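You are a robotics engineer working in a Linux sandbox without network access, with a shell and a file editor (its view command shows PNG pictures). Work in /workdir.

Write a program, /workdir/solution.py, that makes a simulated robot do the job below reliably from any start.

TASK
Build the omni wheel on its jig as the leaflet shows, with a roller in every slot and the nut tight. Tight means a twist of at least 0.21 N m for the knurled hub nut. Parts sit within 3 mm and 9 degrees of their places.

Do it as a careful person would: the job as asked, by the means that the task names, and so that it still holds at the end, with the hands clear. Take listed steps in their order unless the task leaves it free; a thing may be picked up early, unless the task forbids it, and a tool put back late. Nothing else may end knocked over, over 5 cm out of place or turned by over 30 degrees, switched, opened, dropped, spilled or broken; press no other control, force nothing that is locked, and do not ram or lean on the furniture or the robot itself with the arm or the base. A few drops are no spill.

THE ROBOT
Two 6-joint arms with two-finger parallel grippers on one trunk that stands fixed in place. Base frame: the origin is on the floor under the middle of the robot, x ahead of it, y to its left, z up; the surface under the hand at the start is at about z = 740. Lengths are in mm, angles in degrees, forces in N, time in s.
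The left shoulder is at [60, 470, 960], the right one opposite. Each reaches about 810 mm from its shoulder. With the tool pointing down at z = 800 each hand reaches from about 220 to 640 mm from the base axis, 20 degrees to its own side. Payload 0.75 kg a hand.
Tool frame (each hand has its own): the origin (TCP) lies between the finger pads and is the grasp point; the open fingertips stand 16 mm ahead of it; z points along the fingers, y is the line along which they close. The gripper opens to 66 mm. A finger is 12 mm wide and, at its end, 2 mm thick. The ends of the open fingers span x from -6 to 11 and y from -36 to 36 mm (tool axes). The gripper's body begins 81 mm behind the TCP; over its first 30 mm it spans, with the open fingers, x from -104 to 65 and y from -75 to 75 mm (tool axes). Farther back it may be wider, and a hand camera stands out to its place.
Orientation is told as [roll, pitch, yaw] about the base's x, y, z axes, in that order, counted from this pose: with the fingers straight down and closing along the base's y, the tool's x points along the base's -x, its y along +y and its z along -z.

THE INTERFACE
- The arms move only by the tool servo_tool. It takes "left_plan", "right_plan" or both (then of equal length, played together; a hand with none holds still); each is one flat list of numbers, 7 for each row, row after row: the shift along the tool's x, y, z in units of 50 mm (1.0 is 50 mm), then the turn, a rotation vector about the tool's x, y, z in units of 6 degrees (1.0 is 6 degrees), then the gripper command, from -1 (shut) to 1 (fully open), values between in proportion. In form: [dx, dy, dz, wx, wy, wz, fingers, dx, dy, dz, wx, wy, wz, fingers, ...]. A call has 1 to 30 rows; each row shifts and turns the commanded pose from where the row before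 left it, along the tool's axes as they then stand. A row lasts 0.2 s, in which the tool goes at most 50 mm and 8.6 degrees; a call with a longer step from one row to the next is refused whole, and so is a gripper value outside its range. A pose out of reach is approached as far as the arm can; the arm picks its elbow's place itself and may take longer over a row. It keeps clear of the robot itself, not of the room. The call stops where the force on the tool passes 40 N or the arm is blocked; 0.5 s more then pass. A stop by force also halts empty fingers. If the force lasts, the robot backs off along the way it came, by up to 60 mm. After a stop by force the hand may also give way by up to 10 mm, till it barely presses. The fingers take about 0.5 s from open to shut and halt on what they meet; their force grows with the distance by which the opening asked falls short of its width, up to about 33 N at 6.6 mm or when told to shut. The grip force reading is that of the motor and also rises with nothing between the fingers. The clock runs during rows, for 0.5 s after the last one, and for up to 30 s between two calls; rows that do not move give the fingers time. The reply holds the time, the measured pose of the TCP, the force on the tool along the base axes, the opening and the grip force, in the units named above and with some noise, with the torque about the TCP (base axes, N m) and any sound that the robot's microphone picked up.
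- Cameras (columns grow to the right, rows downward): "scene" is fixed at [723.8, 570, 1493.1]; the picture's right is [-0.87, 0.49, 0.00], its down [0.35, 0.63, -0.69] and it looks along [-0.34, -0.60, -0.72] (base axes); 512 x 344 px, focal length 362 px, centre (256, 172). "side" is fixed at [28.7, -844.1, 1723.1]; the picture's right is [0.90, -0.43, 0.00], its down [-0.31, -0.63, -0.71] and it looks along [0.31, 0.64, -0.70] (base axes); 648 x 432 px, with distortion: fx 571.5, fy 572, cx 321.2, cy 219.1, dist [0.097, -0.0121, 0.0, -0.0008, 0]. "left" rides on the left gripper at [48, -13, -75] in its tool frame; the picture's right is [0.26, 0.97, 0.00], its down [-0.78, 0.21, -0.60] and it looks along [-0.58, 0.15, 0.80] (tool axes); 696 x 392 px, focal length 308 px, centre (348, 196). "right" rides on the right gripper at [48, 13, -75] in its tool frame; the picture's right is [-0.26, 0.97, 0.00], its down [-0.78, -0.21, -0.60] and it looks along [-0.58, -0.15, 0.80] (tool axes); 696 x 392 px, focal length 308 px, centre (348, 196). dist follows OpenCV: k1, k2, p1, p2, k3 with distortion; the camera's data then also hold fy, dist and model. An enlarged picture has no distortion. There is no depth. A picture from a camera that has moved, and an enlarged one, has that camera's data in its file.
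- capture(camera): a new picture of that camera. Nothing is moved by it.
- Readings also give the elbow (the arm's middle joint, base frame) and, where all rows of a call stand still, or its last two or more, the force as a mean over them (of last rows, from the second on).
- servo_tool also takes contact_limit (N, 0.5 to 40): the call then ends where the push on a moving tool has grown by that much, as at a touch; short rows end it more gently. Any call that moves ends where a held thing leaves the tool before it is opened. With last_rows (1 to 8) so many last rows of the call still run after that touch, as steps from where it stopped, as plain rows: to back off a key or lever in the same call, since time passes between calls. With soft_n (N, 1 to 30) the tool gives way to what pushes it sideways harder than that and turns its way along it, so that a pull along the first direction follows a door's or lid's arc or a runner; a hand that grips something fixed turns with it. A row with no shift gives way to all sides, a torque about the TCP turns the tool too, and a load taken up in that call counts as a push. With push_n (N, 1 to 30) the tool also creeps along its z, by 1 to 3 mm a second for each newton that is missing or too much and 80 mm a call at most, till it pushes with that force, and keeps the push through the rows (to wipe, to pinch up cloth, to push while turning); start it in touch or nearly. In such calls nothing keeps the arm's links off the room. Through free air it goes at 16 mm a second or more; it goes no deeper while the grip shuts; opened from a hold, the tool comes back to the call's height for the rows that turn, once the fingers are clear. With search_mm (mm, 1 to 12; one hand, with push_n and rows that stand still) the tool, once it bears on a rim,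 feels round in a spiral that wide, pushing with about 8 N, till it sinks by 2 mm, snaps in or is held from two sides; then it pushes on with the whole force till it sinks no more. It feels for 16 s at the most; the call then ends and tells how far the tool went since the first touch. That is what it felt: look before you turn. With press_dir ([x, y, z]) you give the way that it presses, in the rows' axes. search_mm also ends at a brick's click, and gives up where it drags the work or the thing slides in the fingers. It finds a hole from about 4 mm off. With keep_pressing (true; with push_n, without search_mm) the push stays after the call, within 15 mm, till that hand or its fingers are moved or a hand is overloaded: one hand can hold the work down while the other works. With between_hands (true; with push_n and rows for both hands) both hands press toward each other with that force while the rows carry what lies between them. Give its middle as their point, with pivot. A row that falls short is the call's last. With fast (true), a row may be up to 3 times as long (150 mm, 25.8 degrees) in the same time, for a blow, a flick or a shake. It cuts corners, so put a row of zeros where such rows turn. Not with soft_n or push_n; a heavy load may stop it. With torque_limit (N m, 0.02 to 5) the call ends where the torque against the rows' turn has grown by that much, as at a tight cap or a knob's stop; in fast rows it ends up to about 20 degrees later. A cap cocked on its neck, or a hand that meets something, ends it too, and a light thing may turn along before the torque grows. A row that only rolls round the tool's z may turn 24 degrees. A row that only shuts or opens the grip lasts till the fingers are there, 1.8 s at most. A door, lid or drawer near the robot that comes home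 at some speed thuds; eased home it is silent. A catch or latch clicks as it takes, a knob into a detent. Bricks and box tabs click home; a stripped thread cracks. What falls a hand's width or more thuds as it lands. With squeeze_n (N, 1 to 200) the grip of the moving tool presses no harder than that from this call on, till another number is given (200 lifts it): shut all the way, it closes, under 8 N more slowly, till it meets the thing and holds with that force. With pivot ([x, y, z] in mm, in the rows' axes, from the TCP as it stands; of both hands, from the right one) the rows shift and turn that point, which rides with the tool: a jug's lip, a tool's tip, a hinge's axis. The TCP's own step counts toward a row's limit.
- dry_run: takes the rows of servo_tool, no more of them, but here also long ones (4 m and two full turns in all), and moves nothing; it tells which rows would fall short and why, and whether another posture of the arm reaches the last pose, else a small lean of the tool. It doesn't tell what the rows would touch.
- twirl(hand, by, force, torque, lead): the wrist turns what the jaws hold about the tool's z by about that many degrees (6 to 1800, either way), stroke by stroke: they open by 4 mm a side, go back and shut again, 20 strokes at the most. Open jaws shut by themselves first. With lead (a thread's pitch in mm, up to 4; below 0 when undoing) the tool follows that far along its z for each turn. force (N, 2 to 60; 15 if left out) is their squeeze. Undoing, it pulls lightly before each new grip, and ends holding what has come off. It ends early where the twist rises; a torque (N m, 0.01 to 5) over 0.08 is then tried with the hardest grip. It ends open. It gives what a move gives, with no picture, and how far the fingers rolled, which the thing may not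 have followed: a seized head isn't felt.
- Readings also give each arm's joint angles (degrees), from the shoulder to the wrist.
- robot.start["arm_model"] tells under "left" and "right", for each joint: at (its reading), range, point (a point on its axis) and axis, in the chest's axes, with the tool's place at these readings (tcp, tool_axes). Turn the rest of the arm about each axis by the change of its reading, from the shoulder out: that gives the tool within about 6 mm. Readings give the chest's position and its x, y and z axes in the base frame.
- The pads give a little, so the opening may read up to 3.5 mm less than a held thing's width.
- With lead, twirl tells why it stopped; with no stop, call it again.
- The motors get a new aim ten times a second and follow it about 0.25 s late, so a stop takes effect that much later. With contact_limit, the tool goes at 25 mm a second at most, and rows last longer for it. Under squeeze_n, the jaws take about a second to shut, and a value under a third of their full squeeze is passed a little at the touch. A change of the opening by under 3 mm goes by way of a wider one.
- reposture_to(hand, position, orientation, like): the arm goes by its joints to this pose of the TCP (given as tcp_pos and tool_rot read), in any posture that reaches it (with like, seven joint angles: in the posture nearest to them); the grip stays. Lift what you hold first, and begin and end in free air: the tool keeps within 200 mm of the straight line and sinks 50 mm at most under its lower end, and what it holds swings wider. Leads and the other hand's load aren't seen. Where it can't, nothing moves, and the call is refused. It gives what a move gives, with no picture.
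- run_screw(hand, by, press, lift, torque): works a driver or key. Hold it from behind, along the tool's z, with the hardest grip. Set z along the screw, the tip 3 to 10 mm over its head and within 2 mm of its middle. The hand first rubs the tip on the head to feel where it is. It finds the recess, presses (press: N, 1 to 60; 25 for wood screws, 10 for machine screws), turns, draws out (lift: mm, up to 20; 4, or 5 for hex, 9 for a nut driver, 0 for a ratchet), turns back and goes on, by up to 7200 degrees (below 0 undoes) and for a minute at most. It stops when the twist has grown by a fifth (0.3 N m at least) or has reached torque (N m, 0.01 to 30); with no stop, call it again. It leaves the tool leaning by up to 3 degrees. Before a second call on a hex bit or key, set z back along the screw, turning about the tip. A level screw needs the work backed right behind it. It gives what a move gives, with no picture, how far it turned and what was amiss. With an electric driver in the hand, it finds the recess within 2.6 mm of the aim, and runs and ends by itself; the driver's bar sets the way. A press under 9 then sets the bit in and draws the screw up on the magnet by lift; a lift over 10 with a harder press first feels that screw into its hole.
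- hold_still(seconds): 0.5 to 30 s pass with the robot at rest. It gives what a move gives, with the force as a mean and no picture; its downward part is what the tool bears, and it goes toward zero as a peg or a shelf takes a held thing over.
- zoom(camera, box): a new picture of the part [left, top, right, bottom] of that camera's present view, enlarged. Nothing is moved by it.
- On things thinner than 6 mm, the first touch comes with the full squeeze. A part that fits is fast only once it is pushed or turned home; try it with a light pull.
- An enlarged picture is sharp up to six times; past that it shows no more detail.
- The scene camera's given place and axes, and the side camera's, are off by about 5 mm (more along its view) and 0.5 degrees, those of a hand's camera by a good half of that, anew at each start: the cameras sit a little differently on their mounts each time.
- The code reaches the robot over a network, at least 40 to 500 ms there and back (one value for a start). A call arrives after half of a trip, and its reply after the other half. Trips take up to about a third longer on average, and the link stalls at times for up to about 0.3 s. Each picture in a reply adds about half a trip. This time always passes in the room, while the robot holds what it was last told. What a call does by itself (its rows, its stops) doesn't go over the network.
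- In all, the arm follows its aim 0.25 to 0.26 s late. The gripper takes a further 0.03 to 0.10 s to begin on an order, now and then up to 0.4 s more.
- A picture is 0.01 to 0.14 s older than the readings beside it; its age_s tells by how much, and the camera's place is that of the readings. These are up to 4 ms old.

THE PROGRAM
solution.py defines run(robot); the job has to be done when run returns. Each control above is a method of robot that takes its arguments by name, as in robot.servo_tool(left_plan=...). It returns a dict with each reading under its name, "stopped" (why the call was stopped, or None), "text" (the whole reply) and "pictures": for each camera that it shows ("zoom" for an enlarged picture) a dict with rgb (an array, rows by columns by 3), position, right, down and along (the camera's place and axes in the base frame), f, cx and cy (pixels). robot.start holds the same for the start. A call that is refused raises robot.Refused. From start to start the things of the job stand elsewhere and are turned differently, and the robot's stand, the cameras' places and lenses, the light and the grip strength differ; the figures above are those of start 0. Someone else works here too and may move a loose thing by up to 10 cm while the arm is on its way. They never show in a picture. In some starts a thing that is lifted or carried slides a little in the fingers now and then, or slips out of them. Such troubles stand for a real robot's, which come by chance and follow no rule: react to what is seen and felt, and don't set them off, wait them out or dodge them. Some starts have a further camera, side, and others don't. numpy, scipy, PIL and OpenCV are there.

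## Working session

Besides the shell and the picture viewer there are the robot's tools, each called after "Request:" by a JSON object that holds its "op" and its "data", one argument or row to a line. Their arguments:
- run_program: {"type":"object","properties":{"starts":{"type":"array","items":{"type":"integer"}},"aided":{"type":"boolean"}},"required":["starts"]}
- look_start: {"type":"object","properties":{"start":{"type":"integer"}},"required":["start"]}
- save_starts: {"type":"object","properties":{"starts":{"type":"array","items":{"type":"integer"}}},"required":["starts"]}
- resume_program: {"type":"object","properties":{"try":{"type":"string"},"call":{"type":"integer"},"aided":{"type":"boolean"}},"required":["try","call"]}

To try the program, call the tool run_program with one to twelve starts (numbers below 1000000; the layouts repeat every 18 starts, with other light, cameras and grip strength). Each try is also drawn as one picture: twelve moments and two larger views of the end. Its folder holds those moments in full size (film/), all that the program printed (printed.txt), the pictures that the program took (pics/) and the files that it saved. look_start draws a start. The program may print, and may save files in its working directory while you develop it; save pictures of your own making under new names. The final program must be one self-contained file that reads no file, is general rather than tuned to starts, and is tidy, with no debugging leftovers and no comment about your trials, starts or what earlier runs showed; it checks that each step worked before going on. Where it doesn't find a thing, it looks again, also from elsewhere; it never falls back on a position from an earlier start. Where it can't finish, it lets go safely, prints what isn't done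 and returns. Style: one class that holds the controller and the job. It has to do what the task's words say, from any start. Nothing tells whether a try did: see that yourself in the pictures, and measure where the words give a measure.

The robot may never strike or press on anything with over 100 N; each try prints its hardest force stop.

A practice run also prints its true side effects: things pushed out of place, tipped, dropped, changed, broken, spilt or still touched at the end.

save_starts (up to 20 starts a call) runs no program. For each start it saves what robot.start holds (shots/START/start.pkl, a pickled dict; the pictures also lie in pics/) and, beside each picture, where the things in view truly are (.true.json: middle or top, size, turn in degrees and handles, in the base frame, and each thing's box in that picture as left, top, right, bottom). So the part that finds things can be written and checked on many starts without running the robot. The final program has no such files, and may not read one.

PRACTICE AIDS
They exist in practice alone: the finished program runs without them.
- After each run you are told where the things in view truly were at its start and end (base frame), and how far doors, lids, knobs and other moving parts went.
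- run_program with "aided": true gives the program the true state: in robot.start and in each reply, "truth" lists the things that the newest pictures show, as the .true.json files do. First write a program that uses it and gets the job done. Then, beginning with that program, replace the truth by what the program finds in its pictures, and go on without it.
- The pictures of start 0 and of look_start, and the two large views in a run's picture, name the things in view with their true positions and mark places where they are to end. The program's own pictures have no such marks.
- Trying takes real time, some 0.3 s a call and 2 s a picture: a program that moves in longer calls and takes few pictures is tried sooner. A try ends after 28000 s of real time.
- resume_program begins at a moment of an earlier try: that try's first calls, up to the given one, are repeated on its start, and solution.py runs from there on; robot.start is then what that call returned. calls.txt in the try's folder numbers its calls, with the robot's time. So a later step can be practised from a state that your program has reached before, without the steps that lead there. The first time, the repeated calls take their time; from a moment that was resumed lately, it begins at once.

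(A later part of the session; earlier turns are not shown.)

```bash
cd /workdir && ls && wc -l src/*.py && cat dev.py dbg.py && cat src/a_geometry.py src/b_models.py
```

```text
__pycache__
core.py
dbg.py
dev.py
kin.py
mont.py
old
parts.py
pics
runs
shapefit.py
shots
solution.py
src
start0
t1.py
t2.py
t3.py
t4.py
t5.py
t6.py
t7.py
t8.py
t9.py
track.py
v
vis.py
  126 src/a_geometry.py
  191 src/b_models.py
  122 src/c_pictures.py
  357 src/d_filter.py
   98 src/e_motion.py
  104 src/f_plan.py
  176 src/g_job.py
 1174 total
"""development helpers: build core.py, overlays"""
import glob,sys,os,pickle,time
def build():
    s=''.join(open(f).read() for f in sorted(glob.glob('/workdir/src/*.py')))
    open('/workdir/core.py','w').write(s);return s
if __name__=='__main__': build()
from core import *
import core,pickle,time,os,traceback
np.set_printoptions(precision=2,suppress=True,linewidth=190)
def overlay(b,pic,names,scale=1,text=''):
    im=cv2.resize(pic.rgb[...,::-1],None,fx=scale,fy=scale,interpolation=cv2.INTER_CUBIC)
    for t in b.trace([pic],[n for n in names if n in b.things or n in HANDS],400):
        for u in (b.pixels_of(t,t.normals)[0]+0.5)*scale-0.5:
            cv2.circle(im,(int(round(u[0]*8)),int(round(u[1]*8))),5,(255,0,255) if t.name in HANDS else (0,255,0),-1,cv2.LINE_AA,3)
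    cv2.putText(im,text,(3,im.shape[0]-6),0,0.5,(0,0,0),3);cv2.putText(im,text,(3,im.shape[0]-6),0,0.5,(255,255,255),1)
    return im
class Recorder:
    """wraps the robot: counts calls and keeps every reply"""
    def __init__(s,robot,n=0): s.r=robot;s.start=robot.start;s.Refused=robot.Refused;s.n=n;s.log=[];s.truth=robot.start.get('truth')
    def __getattr__(s,k):
        f=getattr(s.r,k)
        def g(**a):
            s.n+=1;r=f(**a)
            if r.get('truth'): s.truth=r['truth']
            s.log.append((s.n,k,a,r));return r
        return g
def fmt(w):
    if isinstance(w,dict): return '{'+' '.join(f'{k}:{fmt(v)}' for k,v in w.items())+'}'
    if isinstance(w,(float,np.floating)): return f'{w:.2f}'
    if isinstance(w,(list,tuple,np.ndarray)) and len(w) and not isinstance(w[0],str): return '['+' '.join(f'{x:.2f}' for x in np.ravel(w))+']'
    return str(w)
class Dev(WheelBuilder):
    extra=True
    def log(s,*words,pictures=(),names=()):
        with open('log.txt','a') as f: print(s.robot.n,*map(fmt,words),file=f)
        os.makedirs('o',exist_ok=True)
        for p in pictures:
            if isinstance(p,str):
                if not s.extra: continue
                m=s.model_of(names[0]);p=s.look(p,apply(s.pose[names[0]],m.middle),min(m.radius,40)+20)
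            cv2.imwrite(f'o/{s.robot.n:04d}_{words[0].replace(" ","")}_{p.camera}.jpg',overlay(s,p,names,1,f'{s.robot.n} {words[0]} {p.camera}'),[1,92])
        if words[0]=='checkpoint':
            pickle.dump({k:v for k,v in s.__dict__.items() if k not in('robot','models')},open(f'ck_{s.robot.n}.pkl','wb'))
def start(robot,cls=Dev,run=None,call=0):
    R=Recorder(robot,call)
    if run is None: return cls(R)
    b=cls.__new__(cls);b.robot=R;b.models={kind: mesh(about.solids) for kind, about in KINDS.items()}
    b.__dict__.update(pickle.load(open(f'/workdir/runs/{run}/ck_{call}.pkl','rb')));return b
def guarded(b,f):
    t=time.process_time()
    try: f()
    except Exception:
        b.log('EXC',traceback.format_exc());print(traceback.format_exc()[-600:])
    b.log('checkpoint','end, cpu',time.process_time()-t)
    pickle.dump((b.robot.start,[(n,k,a,{x:y for x,y in r.items() if x!='pictures'}) for n,k,a,r in b.robot.log]),open('log.pkl','wb'))
"""Builds the omni wheel on its jig: hub, slotted plate, rollers, spoked plate, collar and nut.

Models of the parts and of the fingers are fitted to the edges in the pictures. One filter holds
the errors of both arms and of the cameras together with the poses of all parts, so that every
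picture also calibrates the arm that took it. While one hand works on the jig, the other watches.
Lengths are in mm and angles in degrees.
"""
from types import SimpleNamespace as Record

import cv2
import numpy as np
from numpy.linalg import inv, norm
from scipy.spatial.transform import Rotation

# ------------------------------------------------------------------------------------- geometry

DOWN = np.diag([-1.0, 1.0, -1.0, 1.0])


def shift(x=0.0, y=0.0, z=0.0):
    offset = np.stack(np.broadcast_arrays(x, y, z), -1)
    pose = np.zeros(offset.shape[:-1] + (4, 4)) + np.eye(4)
    pose[..., :3, 3] = offset
    return pose


def spin(axis, degrees):
    i, j = {'x': (1, 2), 'y': (2, 0), 'z': (0, 1)}[axis]
    angle = np.radians(degrees)
    pose = np.zeros(np.shape(angle) + (4, 4)) + np.eye(4)
    pose[..., i, i] = pose[..., j, j] = np.cos(angle)
    pose[..., j, i], pose[..., i, j] = np.sin(angle), -np.sin(angle)
    return pose


def motion(step):
    """The pose for a shift and a rotation vector."""
    pose = shift(*step[:3])
    pose[:3, :3] = Rotation.from_rotvec(np.radians(step[3:])).as_matrix()
    return pose


def step_of(pose):
    return np.r_[pose[:3, 3], np.degrees(Rotation.from_matrix(pose[:3, :3]).as_rotvec())]


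def apply(pose, points):
    return np.asarray(points, float) @ pose[:3, :3].T + pose[:3, 3]


def bearing(vector):
    return np.degrees(np.arctan2(vector[..., 1], vector[..., 0]))


def tilt(pose):
    return np.degrees(np.arccos(np.clip(pose[2, 2], -1, 1)))


def wrap(angle, period=360.0):
    return (angle + period / 2) % period - period / 2


def leaning(heading, lean):
    """The tool with its fingers pointing down and, by lean, toward heading."""
    return spin('z', heading) @ spin('y', -np.asarray(lean)) @ DOWN


def combinations(*axes):
    return [grid.ravel() for grid in np.meshgrid(*axes, indexing='ij')]


def slide(start, end, count):
    """Poses on the straight way from start to end, without start."""
    step = step_of(inv(start) @ end)
    return np.array([start @ motion(step * (k + 1) / count) for k in range(count)])


# ------------------------------------------------------------------------------------- the arms

HANDS = ('right', 'left')
OTHER = {'right': 'left', 'left': 'right'}
SHOULDER = {'right': np.array([60.0, -470.0, 0.0]), 'left': np.array([60.0, 470.0, 0.0])}
JOINT_AXES = 'zyyzyz'
LINKS = [shift(), shift(), shift(60, 0, 300), shift(z=300), shift(), shift()]
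HAND_LENGTH = 199.5
FULLY_OPEN = 66.0


def joint_frames(shoulder, joints):
    """The frames of the six joints and, last, that of the tool."""
    frames, pose = [], shift(*shoulder)
    for link, axis, angle in zip(LINKS, JOINT_AXES, np.moveaxis(joints, -1, 0)):
        pose = pose @ link @ spin(axis, angle)
        frames.append(pose)
    return frames + [pose @ shift(z=HAND_LENGTH)]


def joints_for(shoulder, tool):
    """Joint angles with the elbow up; NaN where the pose is out of reach."""
    wrist = tool[..., :3, 3] - HAND_LENGTH * tool[..., :3, 2] - shoulder
    out, up = norm(wrist[..., :2], axis=-1), wrist[..., 2]
    upper, kink = np.hypot(60, 300), np.arctan2(60, 300)
    cosine = (out ** 2 + up ** 2 - upper ** 2 - 300 ** 2) / (600 * upper)
    bend = np.arccos(np.where(np.abs(cosine) < 1, cosine, np.nan))
    lift = np.arctan2(out, up) - np.arctan2(300 * np.sin(bend), upper + 300 * np.cos(bend)) - kink
    arm = [bearing(wrist), np.degrees(lift), np.degrees(bend + kink)]
    rest = spin('y', -arm[1] - arm[2]) @ spin('z', -arm[0]) @ tool
    return np.stack(arm + [bearing(rest[..., :2, 2]),
                           np.degrees(np.arccos(np.clip(rest[..., 2, 2], -1, 1))),
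                           bearing(rest[..., 2, :2] * [-1, 1])], -1)


def joint_room(joints):
    """How far a posture is from the joints' ends and from a straight wrist; over 0 is usable."""
    _, lift, bend, twist, nod, roll = np.moveaxis(joints, -1, 0)
    room = np.min([69 - lift, (bend - 20) / 2, (150 - bend) / 2, (nod - 10) / 2, (120 - nod) / 2,
                   (135 - np.abs(twist)) / 6, (168 - np.abs(roll)) / 4], 0)
    return np.nan_to_num(room, nan=-99.0)


def friction_lag(joints, way):
    """By how much the aim of each motor has to lead a joint that moves the given way."""
    load = np.sin(np.radians(joints[1] + 11)) + 0.7 * np.sin(np.radians(joints[1] + joints[2]))
    sag = np.array([0, 0.1 - 1.05 * load, -0.43, 0, -0.17, 0])
    return sag + way * np.array([0.26, 0.55 * load, 0.3, 0.1, 0.1, 0.22])


# ------------------------------------------------------------------------------------- the models

def ring(radius, z, count=32):
    angle = np.arange(count) * 2 * np.pi / count
    return np.c_[radius * np.cos(angle), radius * np.sin(angle), np.full(count, float(z))]


def hexagon(across_flats, z):
    return ring(across_flats / np.sqrt(3), z, 6)


def rectangle(x0, x1, y0, y1, z):
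    return np.array([[x0, y0, z], [x1, y0, z], [x1, y1, z], [x0, y1, z]], float)


def loft(rings, hollow=False):
    """Corners and triangles of a skin over counter-clockwise rings that run up its outside."""
    n, m = len(rings[0]), len(rings)
    faces = []
    for k in range(m if hollow else m - 1):
        low, high = k * n, (k + 1) % m * n
        for i in range(n):
            j = (i + 1) % n
            faces += [(low + i, low + j, high + j), (low + i, high + j, high + i)]
    if not hollow:
        top = (m - 1) * n
        for i in range(1, n - 1):
            faces += [(0, i + 1, i), (top, top + i, top + i + 1)]
    return np.concatenate(rings), np.array(faces)


def lathe(profile, count=32, hollow=False):
    return loft([ring(radius, z, count) for radius, z in profile], hollow)


def prism(profile, hollow=False):
    return loft([hexagon(across_flats, z) for across_flats, z in profile], hollow)


def block(x0, x1, y0, y1, z0, z1):
    return loft([rectangle(x0, x1, y0, y1, z) for z in (z0, z1)])


def placed(pose, solid):
    return apply(pose, solid[0]), solid[1]


def mesh(solids, spacing=3.0):
    """Joins solids, and lists their edges and points spread over their surface."""
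    starts = np.cumsum([0] + [len(corners) for corners, _ in solids])
    corners = np.concatenate([corners for corners, _ in solids])
    faces = np.concatenate([faces + start for (_, faces), start in zip(solids, starts)])
    a, b, c = corners[faces].transpose(1, 0, 2)
    normals = np.cross(b - a, c - a)
    areas = norm(normals, axis=1) + 1e-12
    normals /= areas[:, None]
    edges = np.sort(np.c_[faces.ravel(), np.roll(faces, -1, 1).ravel()], 1)
    order = np.lexsort(edges.T)
    edges, sides = edges[order][::2], (order // 3).reshape(-1, 2)
    flatness = (normals[sides[:, 0]] * normals[sides[:, 1]]).sum(1)
    bent = flatness < 0.99995
    rng = np.random.default_rng(0)
    chosen = rng.choice(len(faces), int(areas.sum() / 2 / spacing ** 2), p=areas / areas.sum())
    skin = (corners[faces[chosen]] * rng.dirichlet([1, 1, 1], len(chosen))[..., None]).sum(1)
    cloud = np.concatenate([corners, skin])
    cloud = cloud[np.unique(np.round(cloud / spacing * 2), axis=0, return_index=True)[1]]
    middle = (corners.min(0) + corners.max(0)) / 2
    return Record(corners=corners, faces=faces, normals=normals, levels=(normals * a).sum(1),
                  edges=edges[bent], sides=sides[bent], sharp=flatness[bent] < 0.91, skin=skin,
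                  cloud=cloud, middle=middle, radius=norm(corners - middle, axis=1).max())


def teeth(solid):
    return [placed(spin('z', 15 + 30 * k), solid) for k in range(12)]


def slotted_tooth():
    """A tooth whose two posts form the notch for the rollers' pins."""
    sections = [(37, 4.95, 0), (46.5, 4.95, 0), (46.51, 16, 1), (48.4, 16, 1), (49.8, 13.9, 0),
                (49.81, 9.85, 0), (55.79, 9.85, 0), (55.8, 13.9, 0), (57.2, 16, 1), (59, 16, 1)]
    rings = []
    for r, top, chamfered in sections:
        half = 5.43 + 0.268 * (r - 50)
        narrow, shoulder = (half - 1.13, 13.9) if chamfered else (half - 0.01, top - 0.01)
        rings.append(np.array([[r, -half, 0], [r, half, 0], [r, half, shoulder], [r, narrow, top],
                               [r, -narrow, top], [r, -half, shoulder]]))
    return loft(rings)


def spoked_tooth():
    return loft([np.array([[r, -half, 0], [r, half, 0], [r, half, 7.4], [r, -half, 7.4]])
                 for r, half in ((39.8, 2.57), (59, 7.64))])


def roller():
    tyre = lathe([(8.3, -6.8), (9.3, -6), (10, -2), (10, 2), (9.3, 6), (8.3, 6.8)], 24)
    bush, pin = lathe([(4.5, -7), (4.5, 7)], 16), lathe([(2, -11), (2, 11)], 16)
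    return [placed(spin('y', 90), solid) for solid in (tyre, bush, pin)]


def finger_pair(width, sections):
    """Both fingers, from sections of z and of the corners' x and y."""
    rings = [np.array([[x0, y0 + width / 2, z], [x1, y0 + width / 2, z],
                       [x2, y1 + width / 2, z], [x3, y1 + width / 2, z]])
             for z, x0, x1, x2, x3, y0, y1 in sections]
    return [loft(rings), loft([(corners * [1, -1, 1])[[1, 0, 3, 2]] for corners in rings])]


FINGER_END = 16.0
FINGER = [(-72, -23, 23, 23, -23, 4.5, 27), (-45, -30, 30, 30, -30, 4.3, 28),
          (-22, -14.3, 20.5, 15.7, -18, 3.2, 17.7), (FINGER_END, -2.45, 8.5, 7.8, -2.45, 0.05, 1.45)]
HAND_BODY = [block(-23, 28, -75, 75, -97, -72), block(-40, 12, -22, 22, -130, -97),
             block(38, 66, -27, 27, -94, -71), block(-10, 55, -27, 27, -125, -85),
             block(-120, -40, -22, 22, -133, -90), block(-38, 38, -38, 38, -230, -130)]


def hand_solids(width):
    """The gripper as convex solids; the last two are the fingers' ends."""
    return HAND_BODY + [s for k in range(3) for s in finger_pair(width, FINGER[k:k + 2])]


def pad_model(width):
    """The ends of the fingers, with only the edges of their pads for an outline."""
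    model = mesh(finger_pair(width, FINGER[2:]), spacing=20)
    ends = model.corners[model.edges]
    kept = (model.edges % 4 < 2).all(1) & (ends[..., 2].max(1) > 0)
    model.edges, model.sides, model.sharp = model.edges[kept], model.sides[kept], model.sharp[kept]
    return model


def hull_planes(solid):
    """Rows of normal and level for the planes that bound a convex solid."""
    a, b, c = solid[0][solid[1]].transpose(1, 0, 2)
    normals = np.cross(b - a, c - a)
    normals = np.unique(np.round(normals / norm(normals, axis=1)[:, None], 3) + 0.0, axis=0)
    return np.c_[normals, (solid[0] @ normals.T).max(0)]


BOARD = 7.7

# period: the turn after which a part looks the same. radius, height and colour: how it shows on the
# table, colour as ranges of log red/green, log blue/green and log brightness against the table's.
# share: how much of its outline has to be found. width: what the fingers close on.
KINDS = {
    'jig': Record(
        solids=[block(-75, 75, -75, 75, 0, BOARD),
                prism([(68, BOARD), (68, 17.3), (30.9, 17.3), (28.7, 15.5), (28.7, BOARD)], hollow=True)],
        period=180, radius=36, height=15, colour=[(0.25, 9), (-9, -0.05), (-0.9, 9)], share=0.6),
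    'slotted plate': Record(
        solids=[lathe([(40, 0), (40, 4)], 48), *teeth(slotted_tooth()),
                prism([(29.2, 4), (29.2, 16), (16.75, 16), (16.75, 4)], hollow=True)],
        period=60, radius=52, height=8, colour=[(-9, -0.2), (0.6, 9), (-9, 9)], share=0.25, width=29.2),
    'spoked plate': Record(
        solids=[lathe([(40, 3.3), (40, 7.4)], 48), *teeth(spoked_tooth()),
                lathe([(16, 7.4), (16, 19.5), (9.9, 19.5), (9.9, 7.4)], hollow=True)],
        period=30, radius=48, height=8, colour=[(-9, 0.02), (0.12, 0.7), (-0.3, 9)], share=0.45, width=32),
    'hub': Record(
        solids=[prism([(28, 0), (28, 9.4)]), prism([(16, 9.4), (16, 40.7), (10.3, 45.5)]),
                lathe([(3.9, 45.5), (3.9, 65.8), (3, 66.5)], 20)],
        period=60, radius=15, height=9, colour=[(-9, 0.06), (0.06, 0.7), (-1.2, 9)], share=0.53, width=16),
    'collar': Record(
        solids=[lathe([(15, 0), (15, 7.5), (14.5, 8), (5, 8), (4.5, 7.5), (4.5, 0)], hollow=True)],
        period=0, radius=15, height=6, colour=[(0.5, 9), (-0.3, 9), (-9, 9)], share=0.5, width=30),
    'nut': Record(
        solids=[lathe([(15, 0), (15, 10), (4.4, 10), (4.4, 0)], hollow=True)],
        period=0, radius=15, height=8, colour=[(-0.1, 0.45), (-9, -0.3), (-9, 9)], share=0.5, width=30),
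    'roller': Record(
        solids=roller(),
        period=180, radius=10, height=16, colour=[(-9, 0.3), (-9, 0.7), (-9, -0.9)], share=0.45, width=20),
}
BARE_TABLE = [(-0.2, 0.3), (-0.35, 0.16), (-1.0, 9)]
ROLLERS = [f'roller {k + 1}' for k in range(12)]
NAMES = {kind: ROLLERS if kind == 'roller' else [kind] for kind in KINDS}


def turns_of(kind):
    """The turns that leave a part as it was; for a roller, those that keep the hand above it."""
    if kind == 'roller':
        flip, roll = combinations([0, 180], np.arange(-40, 41, 8))
        return spin('z', flip) @ spin('x', roll)
    return spin('z', np.arange(0, 360, KINDS[kind].period or 10))


def grasps_of(kind):
    """The tool's poses against a held part: the fingers' ends lie at a given point of it."""
    if kind == 'roller':
        return leaning(0, np.arange(-32, 41, 8)) @ shift(-3, 0, 3.5 - FINGER_END)
    across, height = {'hub': (3, 22), 'slotted plate': (3, 9.5), 'spoked plate': (6.5, 11),
                      'collar': (6.5, 2.8), 'nut': (6.5, 3.5)}[kind]
    return shift(z=height) @ leaning(0, np.arange(24, 57, 4)) @ shift(-across, 0, -FINGER_END)
```

```bash
cd /workdir && cat src/c_pictures.py src/d_filter.py
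```

```text
# ------------------------------------------------------------------------------------- pictures

def camera_pose(shot):
    u, _, v = np.linalg.svd(np.array([shot['right'], shot['down'], shot['along']], float).T)
    pose = shift(*shot['position'])
    pose[:3, :3] = u @ v
    return pose


def picture_from(shot, camera):
    rgb = np.asarray(shot['rgb'])
    tones = cv2.GaussianBlur(np.sqrt(rgb.astype(np.float32) + 4) * 16, (0, 0), 0.7)
    colours = 2 * np.log(tones) @ np.float32([[1, 0, 1 / 3], [-1, -1, 1 / 3], [0, 1, 1 / 3]])
    return Record(camera=camera, rgb=rgb, tones=tones, colours=colours, grain=None, f=shot['f'],
                  size=np.array(rgb.shape[1::-1]), centre=np.array([shot['cx'], shot['cy']]) - 0.5)


def project(picture, points):
    return points[..., :2] / np.maximum(points[..., 2:], 1.0) * picture.f + picture.centre


def in_frame(picture, pixels, margin=3):
    return ((pixels > margin) & (pixels < picture.size - 1 - margin)).all(-1)


def lookup(image, pixels):
    pixels = pixels.astype(np.float32)
    return cv2.remap(image, pixels[..., 0], pixels[..., 1], cv2.INTER_LINEAR,
                     borderMode=cv2.BORDER_REPLICATE)


def hidden(points, scene):
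    """Which points lie behind a mesh of the scene; all is in the camera's frame."""
    behind = np.zeros(len(points), bool)
    ranges = norm(points, axis=1)
    probes = (points * (1 - 0.25 / ranges)[:, None]).astype(np.float32)
    for model, pose in scene:
        near = norm(np.cross(points, apply(pose, model.middle)), axis=1) < model.radius * ranges
        near = np.flatnonzero(near & ~behind)
        if not len(near):
            continue
        facing = model.normals @ inv(pose)[:3, 3] - model.levels > 1e-3
        a, b, c = apply(pose, model.corners)[model.faces[facing]].transpose(1, 0, 2)
        volume = (a * np.cross(b, c)).sum(1)
        solid = np.abs(volume) > 1e-6
        u, v, w = [probes[near] @ (np.cross(p, q)[solid].T / volume[solid]).astype(np.float32)
                   for p, q in ((b, c), (c, a), (a, b))]
        behind[near] = ((np.minimum(np.minimum(u, v), w) > 0) & (u + v + w > 1)).any(1)
    return behind


def outline(picture, model, pose, scene, count=500):
    """Points on the model's visible edges, and the edges' normals in the picture."""
    facing = (model.normals @ inv(pose)[:3, 3] - model.levels > 0)[model.sides]
    ends = model.corners[model.edges[(facing[:, 0] != facing[:, 1]) | (facing[:, 0] & model.sharp)]]
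    ends = ends[(apply(pose, ends)[..., 2] > 20).all(1)]
    along = np.diff(project(picture, apply(pose, ends)), axis=1)[:, 0]
    lengths = norm(along, axis=1)
    marks = np.r_[0, np.cumsum(lengths)]
    stride = max(4.0, marks[-1] / (3 * count))
    at = np.arange(stride / 2, marks[-1], stride)
    edge = np.searchsorted(marks, at) - 1
    share = ((at - marks[edge]) / lengths[edge])[:, None]
    points = ends[edge, 0] * (1 - share) + ends[edge, 1] * share
    seen = in_frame(picture, project(picture, apply(pose, points)))
    seen[seen] = ~hidden(apply(pose, points[seen]), scene)
    return points[seen], (along[edge] / lengths[edge, None])[seen][:, ::-1] * [-1, 1]


def edge_peaks(picture, pixels, normals, reach):
    """Offsets and strengths of the four strongest edges that cross each normal."""
    steps = np.arange(-reach - 1, reach + 1.01, 0.5)
    lines = pixels[:, None] + steps[:, None] * normals[:, None]
    tangents = normals[:, None, ::-1] * [-1, 1]
    left, middle, right = [lookup(picture.tones, lines + k * tangents) for k in (-1.5, 0, 1.5)]
    tones = (left + middle + right) / 3
    slope = norm(tones[:, 2:] - tones[:, :-2], axis=2)
    before, here, after = slope[:, :-2], slope[:, 1:-1], slope[:, 2:]
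    aslant = norm(right - left, axis=2)[:, 2:-2] > 1.6 * here
    strengths = np.where((here >= before) & (here > after) & (here > 2.5) & ~aslant, here, 0)
    offsets = steps[2:-2] + 0.25 * (before - after) / np.minimum(before - 2 * here + after, -1e-6)
    best = np.argsort(-strengths, 1)[:, :4]
    return np.take_along_axis(offsets, best, 1), np.take_along_axis(strengths, best, 1)


def best_shift(picture, pixels, normals, spread):
    """The shift that lays an outline best on edges of its direction, given the shift's spread."""
    if picture.grain is None:
        tones = cv2.GaussianBlur(picture.tones, (0, 0), 1.5)
        dx, dy = cv2.Sobel(tones, cv2.CV_32F, 1, 0) / 8, cv2.Sobel(tones, cv2.CV_32F, 0, 1) / 8
        xx, yy, xy = (dx * dx).sum(2), (dy * dy).sum(2), (dx * dy).sum(2)
        picture.grain = [cv2.GaussianBlur(part / (xx + yy + 16), (0, 0), 1.5)
                         for part in (xx - yy, 2 * xy)]
    reach = int(min(3.5 * np.sqrt(np.diag(spread).max()), 200)) + 1
    side = 2 * reach + 1
    cosines, sines = [np.pad(part, reach) for part in picture.grain]
    score = np.zeros((side, side), np.float32)
    for (u, v), (nx, ny) in zip(np.round(pixels).astype(int), normals.astype(np.float32)):
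        score += (nx * nx - ny * ny) * cosines[v:v + side, u:u + side]
        score += 2 * nx * ny * sines[v:v + side, u:u + side]
    shifts = np.stack(np.meshgrid(*[np.arange(-reach, reach + 1)] * 2), -1).reshape(-1, 2)
    score = score.ravel() / len(pixels) * (1 - 0.025 * ((shifts @ inv(spread)) * shifts).sum(1)).clip(0)
    return shifts[score.argmax()], score.max()


def likeness(colours, ranges):
    """How well colours lie within the ranges, from 0 to 1."""
    low, high = np.transpose(ranges)
    inside = np.minimum(colours - low, high - colours) / [0.08, 0.08, 0.3]
    return np.clip(inside.min(-1) + 0.5, 0, 1).astype(np.float32)


def blobs(image, background, radius):
    """Rows and columns of the round patches of image that lie on background, the clearest first."""
    offsets = np.arange(-int(1.9 * radius), int(1.9 * radius) + 1)
    distance = np.hypot(*np.meshgrid(offsets, offsets)) / radius
    inner, outer = distance < 0.9, (distance > 1.4) & (distance < 1.9)
    score = cv2.filter2D(image, -1, inner / inner.sum()) * cv2.filter2D(background, -1, outer / outer.sum()) ** 2
    peaks = np.argwhere((score > 0.2) & (score == cv2.dilate(score, (distance < 1.5).astype(np.uint8))))
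    return peaks[np.argsort(-score[tuple(peaks.T)])]


# ------------------------------------------------------------------------------------- the robot

TABLE_HEIGHT = 740.0
ROLLER_HEIGHT = 16.0
GRID = 2.0
TABLE_GRID = np.stack(np.meshgrid(np.arange(220, 760, GRID), np.arange(-520, 520, GRID), [0]), -1)[:, :, 0]
ARM_SPREAD = np.array([1.2, 1.5, 1.5, 2.5, 2.0, 2.5])
HAND_SPREAD = np.array([0.7, 0.7, 0.7, 0.22, 0.22, 0.22])
RELUCTANCE = np.array([0.04, 0.12, 0.15, 0.16, 0.12, 0.24])
KEENNESS = np.array([0.025, 0.03, 0.05, 0.08, 0.06, 0.12])
JOINT_STRIDE = np.array([3.0, 3.0, 4.0, 7.0, 7.0, 8.0])
FINGERTIP = (3, 0, 12)
SIDE = {'right': 1, 'left': -1}
SURVEY = [(290, 150, 1030, 10, 5), (400, 260, 1000, 15, 5), (470, 130, 1000, 15, 18)]
HOVER, NEARLY, LIFT = 40.0, 14.0, 25.0
GAPS_TO_TAKE, GAP_TO_LET_GO = (7.0, 4.0), 3.0
SQUEEZE = 15.0
RACK_PATCH = np.array([[x, y, 9.0] for x in range(-33, 34, 3) for y in range(-33, 34, 3) if np.hypot(x, y) < 35])


def roller_seat(azimuth, hand):
    return Record(label=f'roller at {azimuth} degrees', kind='roller', parent='slotted plate', hand=hand, gates=[11], within=0.9,
                  azimuth=azimuth, pose=None)


# gates: the heights above the seat at which a part has to pass a rim
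SEATS = [
    Record(label='hub', kind='hub', parent='jig', pose=shift(z=9), gates=[8.3], within=0.6, hand=None),
    Record(label='slotted plate', kind='slotted plate', parent='hub', pose=shift(z=10), gates=[56.5, 35], within=1.0, hand=None),
    *[roller_seat(azimuth, 'right') for azimuth in (-90, -60, -30)],
    *[roller_seat(azimuth, 'left') for azimuth in (0, 30, 60, 90, 120, 150)],
    *[roller_seat(azimuth, 'right') for azimuth in (240, 210, 180)],
    Record(label='spoked plate', kind='spoked plate', parent='slotted plate', pose=shift(z=16), gates=[40.5, 6], within=1.0, hand=None),
    Record(label='collar', kind='collar', parent='hub', pose=shift(z=45.5), gates=[21], within=0.6, hand=None),
]


class WheelBuilder:
    """The controller of both arms, the estimate of the scene, and the job."""

    Setback = type('Setback', (Exception,), {'__doc__': 'A step did not work and may be tried anew.'})

    def __init__(self, robot):
        self.robot = robot
        self.models = {kind: mesh(about.solids) for kind, about in KINDS.items()}
        self.frames, self.state, self.cov = {}, np.zeros(0), np.zeros((0, 0))
        self.things, self.arms, self.lenses, self.table_colour = {}, {}, {}, {}
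        self.racks, self.seated = {}, {}
        start = robot.start
        for hand in HANDS:
            shoulder = np.round(start['chest position']) + SHOULDER[hand]
            tool = self.read_tool(start, hand)
            self.arms[hand] = Record(
                shoulder=shoulder, joints=joints_for(shoulder, tool), aim=tool, way=np.zeros(6),
                trim=np.zeros((3, 6)), wish=np.zeros(6), grip=1.0, width=start[hand + '_width'],
                mount=inv(tool) @ camera_pose(start['pictures'][hand]))
            self.attach(hand + ' arm', None, shift(), ARM_SPREAD)
            self.attach(hand, hand + ' arm', shift(), HAND_SPREAD)
            self.attach(hand + ' camera', hand, self.arms[hand].mount, [3, 3, 4.5, 0.35, 0.35, 0.35])
        self.attach('scene camera', None, camera_pose(start['pictures']['scene']), [6, 6, 10, 0.6, 0.6, 0.6])
        self.attach('table', None, shift(500, 0, TABLE_HEIGHT), [0, 0, 4, 0.2, 0.2, 0], rest=shift(x=-500))
        for name in sum(NAMES.values(), []):
            self.attach(name, 'table', shift(), np.zeros(6))
        for camera in HANDS + ('scene',):
            self.lenses[camera] = picture_from(start['pictures'][camera], camera)
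        self.update_poses()

    def log(self, *words, pictures=(), names=()):
        pass

    # --------------------------------------------------------------------------------- the filter

    def attach(self, name, parent, pivot, spread, rest=shift()):
        """Starts a frame's estimate anew: parent, then pivot, then an unknown motion, then rest."""
        if name in self.frames:
            at = self.frames[name].at
        else:
            at = slice(len(self.state), len(self.state) + 6)
            self.state, self.cov = np.pad(self.state, (0, 6)), np.pad(self.cov, (0, 6))
        self.frames[name] = Record(parent=parent, pivot=pivot, rest=rest, at=at)
        self.state[at] = self.cov[at, :] = self.cov[:, at] = 0
        self.cov[at, at] = np.diag(np.maximum(spread, 0.02) ** 2)

    def update_poses(self):
        """Each frame's pose, and how it shifts and turns about the origin with the state."""
        self.pose, self.lever = {None: shift()}, {None: np.zeros((6, len(self.state)))}

        def visit(name):
            if name in self.pose:
                return
            frame = self.frames[name]
            visit(frame.parent)
            lever = self.lever[frame.parent].copy()
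            if name.endswith(' arm'):
                arm = self.arms[name.split()[0]]
                *joints, pose = joint_frames(arm.shoulder, arm.joints + self.state[frame.at])
                axes = np.radians([f[:3, 'xyz'.index(axis)] for f, axis in zip(joints, JOINT_AXES)])
                lever[:, frame.at] = np.c_[np.cross([f[:3, 3] for f in joints], axes), axes].T
            else:
                pivot = self.pose[frame.parent] @ frame.pivot
                moved = pivot @ motion(self.state[frame.at])
                axes = np.radians(pivot[:3, :3].T)
                lever[:3, frame.at] = np.r_[pivot[:3, :3].T, np.cross(moved[:3, 3], axes)].T
                lever[3:, frame.at][:, 3:] = axes.T
                pose = moved @ frame.rest
            self.pose[name], self.lever[name] = pose, lever

        for name in self.frames:
            visit(name)

    def relative_lever(self, name, other):
        """How name moves against other with the state: the shift of its origin, and its turn."""
        lever = self.lever[name] - self.lever[other]
        lever[:3] += np.cross(lever[3:].T, self.pose[name][:3, 3]).T
        return lever

    def doubt(self, name, other):
        """The largest standard deviation of name's place against other."""
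        lever = self.relative_lever(name, other)[:3]
        return np.sqrt(np.linalg.eigvalsh(lever @ self.cov @ lever.T).max())

    def snapshot(self):
        return [part.copy() for part in (self.state, self.cov, self.frames, self.things)]

    def restore(self, snapshot):
        self.state, self.cov, self.frames, self.things = [part.copy() for part in snapshot]
        self.update_poses()

    def set_joints(self, hand, tool):
        """Takes a new reading; the part of the hand's error that is local fades as the arm moves."""
        arm, at = self.arms[hand], self.frames[hand].at
        joints = joints_for(arm.shoulder, tool)
        turned = np.abs(joints - arm.joints).max()
        keep = np.exp(-turned / 50 - 0.04 * min(turned / 0.5, 1))
        arm.joints = joints
        self.state[at] *= keep
        self.cov[at, :] *= keep
        self.cov[:, at] *= keep
        self.cov[at, at] += np.diag(HAND_SPREAD ** 2) * (1 - keep ** 2)

    # --------------------------------------------------------------------------------- looking

    def look(self, camera, point=None, radius=0.0):
        """A picture enlarged on a ball about point, or of the whole view."""
        lens = self.lenses[camera]
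        low, size = np.zeros(2), lens.size.astype(float)
        if point is not None:
            local = apply(inv(self.pose[camera + ' camera']), point)
            size = size * np.clip(2 * radius * lens.f / max(local[2], 30) / size[1], 1 / 5.5, 1)
            low = np.clip(project(lens, local) - size / 2, 0, lens.size - size)
        box = [int(round(value)) for value in (*low, *(low + size))]
        shot = self.robot.zoom(camera=camera, box=box)['pictures']['zoom']
        if camera in HANDS:
            self.set_joints(camera, camera_pose(shot) @ inv(self.arms[camera].mount))
            self.update_poses()
        return picture_from(shot, camera)

    def model_of(self, name):
        if name in HANDS:
            return pad_model(self.arms[name].width)
        return self.models[self.things[name]]

    def scene_for(self, picture, names=()):
        """All that may hide something, in the camera's frame; hands that aren't fitted hide more."""
        view = inv(self.pose[picture.camera + ' camera'])
        scene = [(self.model_of(name), view @ self.pose[name]) for name in self.things]
        for hand, arm in self.arms.items():
            solids = hand_solids(arm.width)[len(HAND_BODY) * (hand == picture.camera):]
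            scene.append((mesh(solids, spacing=50), view @ self.pose[hand]))
        return scene

    def trace(self, pictures, names, count=500):
        """The outlines that the named things should show in the pictures."""
        traces = []
        for picture in pictures:
            scene, view = self.scene_for(picture), inv(self.pose[picture.camera + ' camera'])
            for name in names:
                points, normals = outline(picture, self.model_of(name), view @ self.pose[name], scene, count)
                if len(points) >= 8:
                    traces.append(Record(picture=picture, name=name, points=points, normals=normals))
        return traces

    def pixels_of(self, trace, normals):
        """Where the points show, and how far they go along normals as their thing moves."""
        camera, pose = self.pose[trace.picture.camera + ' camera'], self.pose[trace.name]
        world = apply(pose, trace.points)
        local = apply(inv(camera), world)
        slope = np.c_[normals, -(normals * local[:, :2]).sum(1) / local[:, 2]]
        slope = slope * (trace.picture.f / local[:, 2:]) @ camera[:3, :3].T
        return project(trace.picture, local), np.c_[slope, np.cross(world - pose[:3, 3], slope)]

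    def absorb(self, prior, findings):
        """One step of the filter; findings are (trace, slopes, misses, weights)."""
        state, information = prior
        pull, information = information @ (state - self.state), information.copy()
        for trace, slopes, misses, weights in findings:
            camera = trace.picture.camera + ' camera'
            sight = self.pose[trace.name][:3, 3] - self.pose[camera][:3, 3]
            size = 25 if trace.name in HANDS else self.model_of(trace.name).radius
            slack = np.hypot(0.1, 0.4 * norm(sight) / trace.picture.f)
            floor = np.diag([slack ** 2] * 3 + [(1.2 * slack / size) ** 2] * 3)
            floor[:3, :3] += np.outer(sight, sight) * (slack / size) ** 2
            normal = slopes.T @ (slopes * weights[:, None])
            damping = inv(np.eye(6) + normal @ floor)
            lever = self.relative_lever(trace.name, camera)
            information += lever.T @ damping @ normal @ lever
            pull += lever.T @ damping @ slopes.T @ (weights * misses)
        cov = inv(information)
        self.cov = (cov + cov.T) / 2
        self.state = self.state + self.cov @ pull
        self.update_poses()

    def fit(self, pictures, names, near=50.0, rounds=(4, 3, 2.2, 1.6, 1.1, 0.8)):
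        """Fits the named things to the pictures' edges; gives the share of each outline found."""
        self.update_poses()
        prior, goals = (self.state.copy(), inv(self.cov)), []
        for name in names:
            for picture in pictures:
                goals += self.seek(picture, name, near)
                for _ in range(2 * bool(goals)):
                    self.absorb(prior, [self.goal_finding(*goal) for goal in goals])
        shares = {}
        for k, spread in enumerate(rounds):
            if k % 2 == 0:
                traces = self.trace(pictures, names)
            findings, hits = [], {name: [] for name in names}
            for trace in traces:
                pixels, slopes = self.pixels_of(trace, trace.normals)
                offsets, strengths = edge_peaks(trace.picture, pixels, trace.normals, int(3 * spread + 2))
                odds = np.minimum(strengths, 25) * np.exp(-0.5 * (offsets / (1.5 * spread)) ** 2)
                best = np.arange(len(odds)), odds.argmax(1)
                misses = offsets[best]
                weights = odds[best] / (odds.sum(1) + 3) / (spread ** 2 + misses ** 2) / 4
                findings.append((trace, slopes, misses, weights))
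                hits[trace.name] += list((np.abs(misses) < 1.2) & (strengths[best] > 0))
            self.absorb(prior, findings)
            shares = {name: np.sum(hit) / max(len(hit), 30) for name, hit in hits.items()}
        return shares

    def seek(self, picture, name, near):
        """Where in the picture a thing is, if that is too uncertain for a direct fit."""
        goals = []
        for trace in self.trace([picture], [name], count=120):
            count = len(trace.points)
            slopes = [self.pixels_of(trace, np.tile(axis, (count, 1)))[1].mean(0) for axis in np.eye(2)]
            lever = np.array(slopes) @ self.relative_lever(name, picture.camera + ' camera')
            limit = np.array(slopes)[:, :3] @ np.array(slopes)[:, :3].T * near ** 2
            spread = inv(inv(lever @ self.cov @ lever.T + np.eye(2)) + inv(limit))
            if np.diag(spread).max() > 3 ** 2:
                pixels = self.pixels_of(trace, trace.normals)[0]
                goals.append((trace, pixels + best_shift(picture, pixels, trace.normals, spread)[0]))
        return goals

    def goal_finding(self, trace, goal):
        count = len(goal)
        across, down = [self.pixels_of(trace, np.tile(axis, (count, 1))) for axis in np.eye(2)]
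        return trace, np.r_[across[1], down[1]], (goal - across[0]).T.ravel(), np.full(2 * count, 0.25 / count)

    # --------------------------------------------------------------------------------- finding

    def on_table(self, name):
        return inv(self.pose['table']) @ self.pose[name]

    def is_loose(self, name):
        return name != 'jig' and self.frames[name].parent == 'table'

    def table_view(self, picture, height):
        """The picture's colours as seen from above, and where it has any."""
        view = inv(self.pose[picture.camera + ' camera']) @ self.pose['table']
        pixels = project(picture, apply(view, TABLE_GRID + [0, 0, height]))
        return lookup(picture.colours, pixels), in_frame(picture, pixels)

    def learn_table_colour(self, picture):
        colours, seen = self.table_view(picture, 0)
        colours = colours[seen & (np.abs(TABLE_GRID - [500, 0, 0]) < [200, 400, 1]).all(-1)]
        self.table_colour[picture.camera] = np.median(colours[colours[:, 2] > np.percentile(colours[:, 2], 80) - 0.6], 0)

    def spots(self, picture, kind):
        """Places that have a kind's colour, with bare table round them and no known thing on them."""
        about = KINDS[kind]
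        colours, seen = self.table_view(picture, about.height)
        colours = colours - self.table_colour[picture.camera]
        peaks = blobs(likeness(colours, about.colour) * seen, likeness(colours, BARE_TABLE) * seen, about.radius / GRID)
        spots = TABLE_GRID[tuple(peaks.T)] + [0, 0, about.height]
        view = inv(self.pose[picture.camera + ' camera']) @ self.pose['table']
        return [spot for spot in spots[~hidden(apply(view, spots), self.scene_for(picture))]
                if all(norm((self.on_table(name)[:3, 3] - spot)[:2]) > KINDS[known].radius + about.radius
                       for name, known in self.things.items() if self.is_loose(name))]

    def shows(self, picture, name):
        """How much of a thing should be in view, and how much of that has its colour."""
        model, pose = self.model_of(name), inv(self.pose[picture.camera + ' camera']) @ self.pose[name]
        points = apply(pose, model.skin[:400])
        points = points[~hidden(points, [(model, pose)])]
        seen = in_frame(picture, project(picture, points))
        if seen.any():
            seen[seen] = ~hidden(points[seen], self.scene_for(picture))
        if not seen.any():
            return 0.0, 0.0
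        colours = lookup(picture.colours, project(picture, points[None, seen])) - self.table_colour[picture.camera]
        return seen.mean(), likeness(colours, KINDS[self.things[name]].colour).mean()

    def best_fit(self, pictures, name, parent, poses, spread, others=(), near=50.0):
        """Fits a thing from each of the poses in turn, keeps the best fit and gives its share."""
        before, fits = self.snapshot(), []
        for pose in poses:
            self.restore(before)
            self.attach(name, parent, pose, spread)
            fits.append((self.fit(pictures, [*others, name], near)[name], self.snapshot()))
        share, best = max(fits, key=lambda fit: fit[0])
        self.restore(best)
        return share

    def recognise(self, picture, name, kind, spot):
        """Adds a thing to the known ones if its model fits the picture at that spot."""
        before, period = self.snapshot(), KINDS[kind].period
        self.things[name] = kind
        yaws = np.arange(0, max(period, 1), 45 if kind == 'roller' else 15)
        height, rise = (ROLLER_HEIGHT, 2) if kind == 'roller' else (0, 0)
        poses = shift(*spot[:2], height) @ spin('z', yaws)
        share = self.best_fit([picture], name, 'table', poses, [200, 200, rise, 0, 0, period / len(yaws)], near=4)
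        seen, coloured = self.shows(picture, name)
        self.log('recognise', name, spot[:2], share, seen, coloured)
        if share > KINDS[kind].share and (seen > 0.7 and coloured > 0.4 or kind == 'jig' and seen > 0.5):
            return True
        self.restore(before)
        return False

    def review(self, picture):
        """Brings the estimate in line with a wide picture: what has gone is dropped, what is new is added."""
        self.learn_table_colour(picture)
        seen = {name: self.shows(picture, name)[0] for name in self.things}
        names = sorted((name for name in seen if seen[name] > 0.3), key=lambda name: -self.model_of(name).radius)
        fingers = [picture.camera] if picture.camera in HANDS else []
        before = self.snapshot()
        shares = self.fit([picture], fingers + names)
        doubtful = [name for name in names if shares[name] < 0.6 * KINDS[self.things[name]].share]
        if doubtful:
            gone = [name for name in doubtful if self.is_loose(name) and self.has_gone(picture, name)]
            self.restore(before)
            for name in gone:
                del self.things[name]
            self.fit([picture], fingers + [name for name in names if name not in doubtful])
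        for kind in KINDS:
            for spot in self.spots(picture, kind)[:2 + len(NAMES[kind])] if self.missing(kind) else ():
                if self.missing(kind):
                    self.recognise(picture, self.missing(kind)[0], kind, spot)
        return shares

    def has_gone(self, picture, name):
        seen, coloured = self.shows(picture, name)
        return seen > 0.7 and coloured < 0.3

    def missing(self, kind):
        return [name for name in NAMES[kind] if name not in self.things]
```

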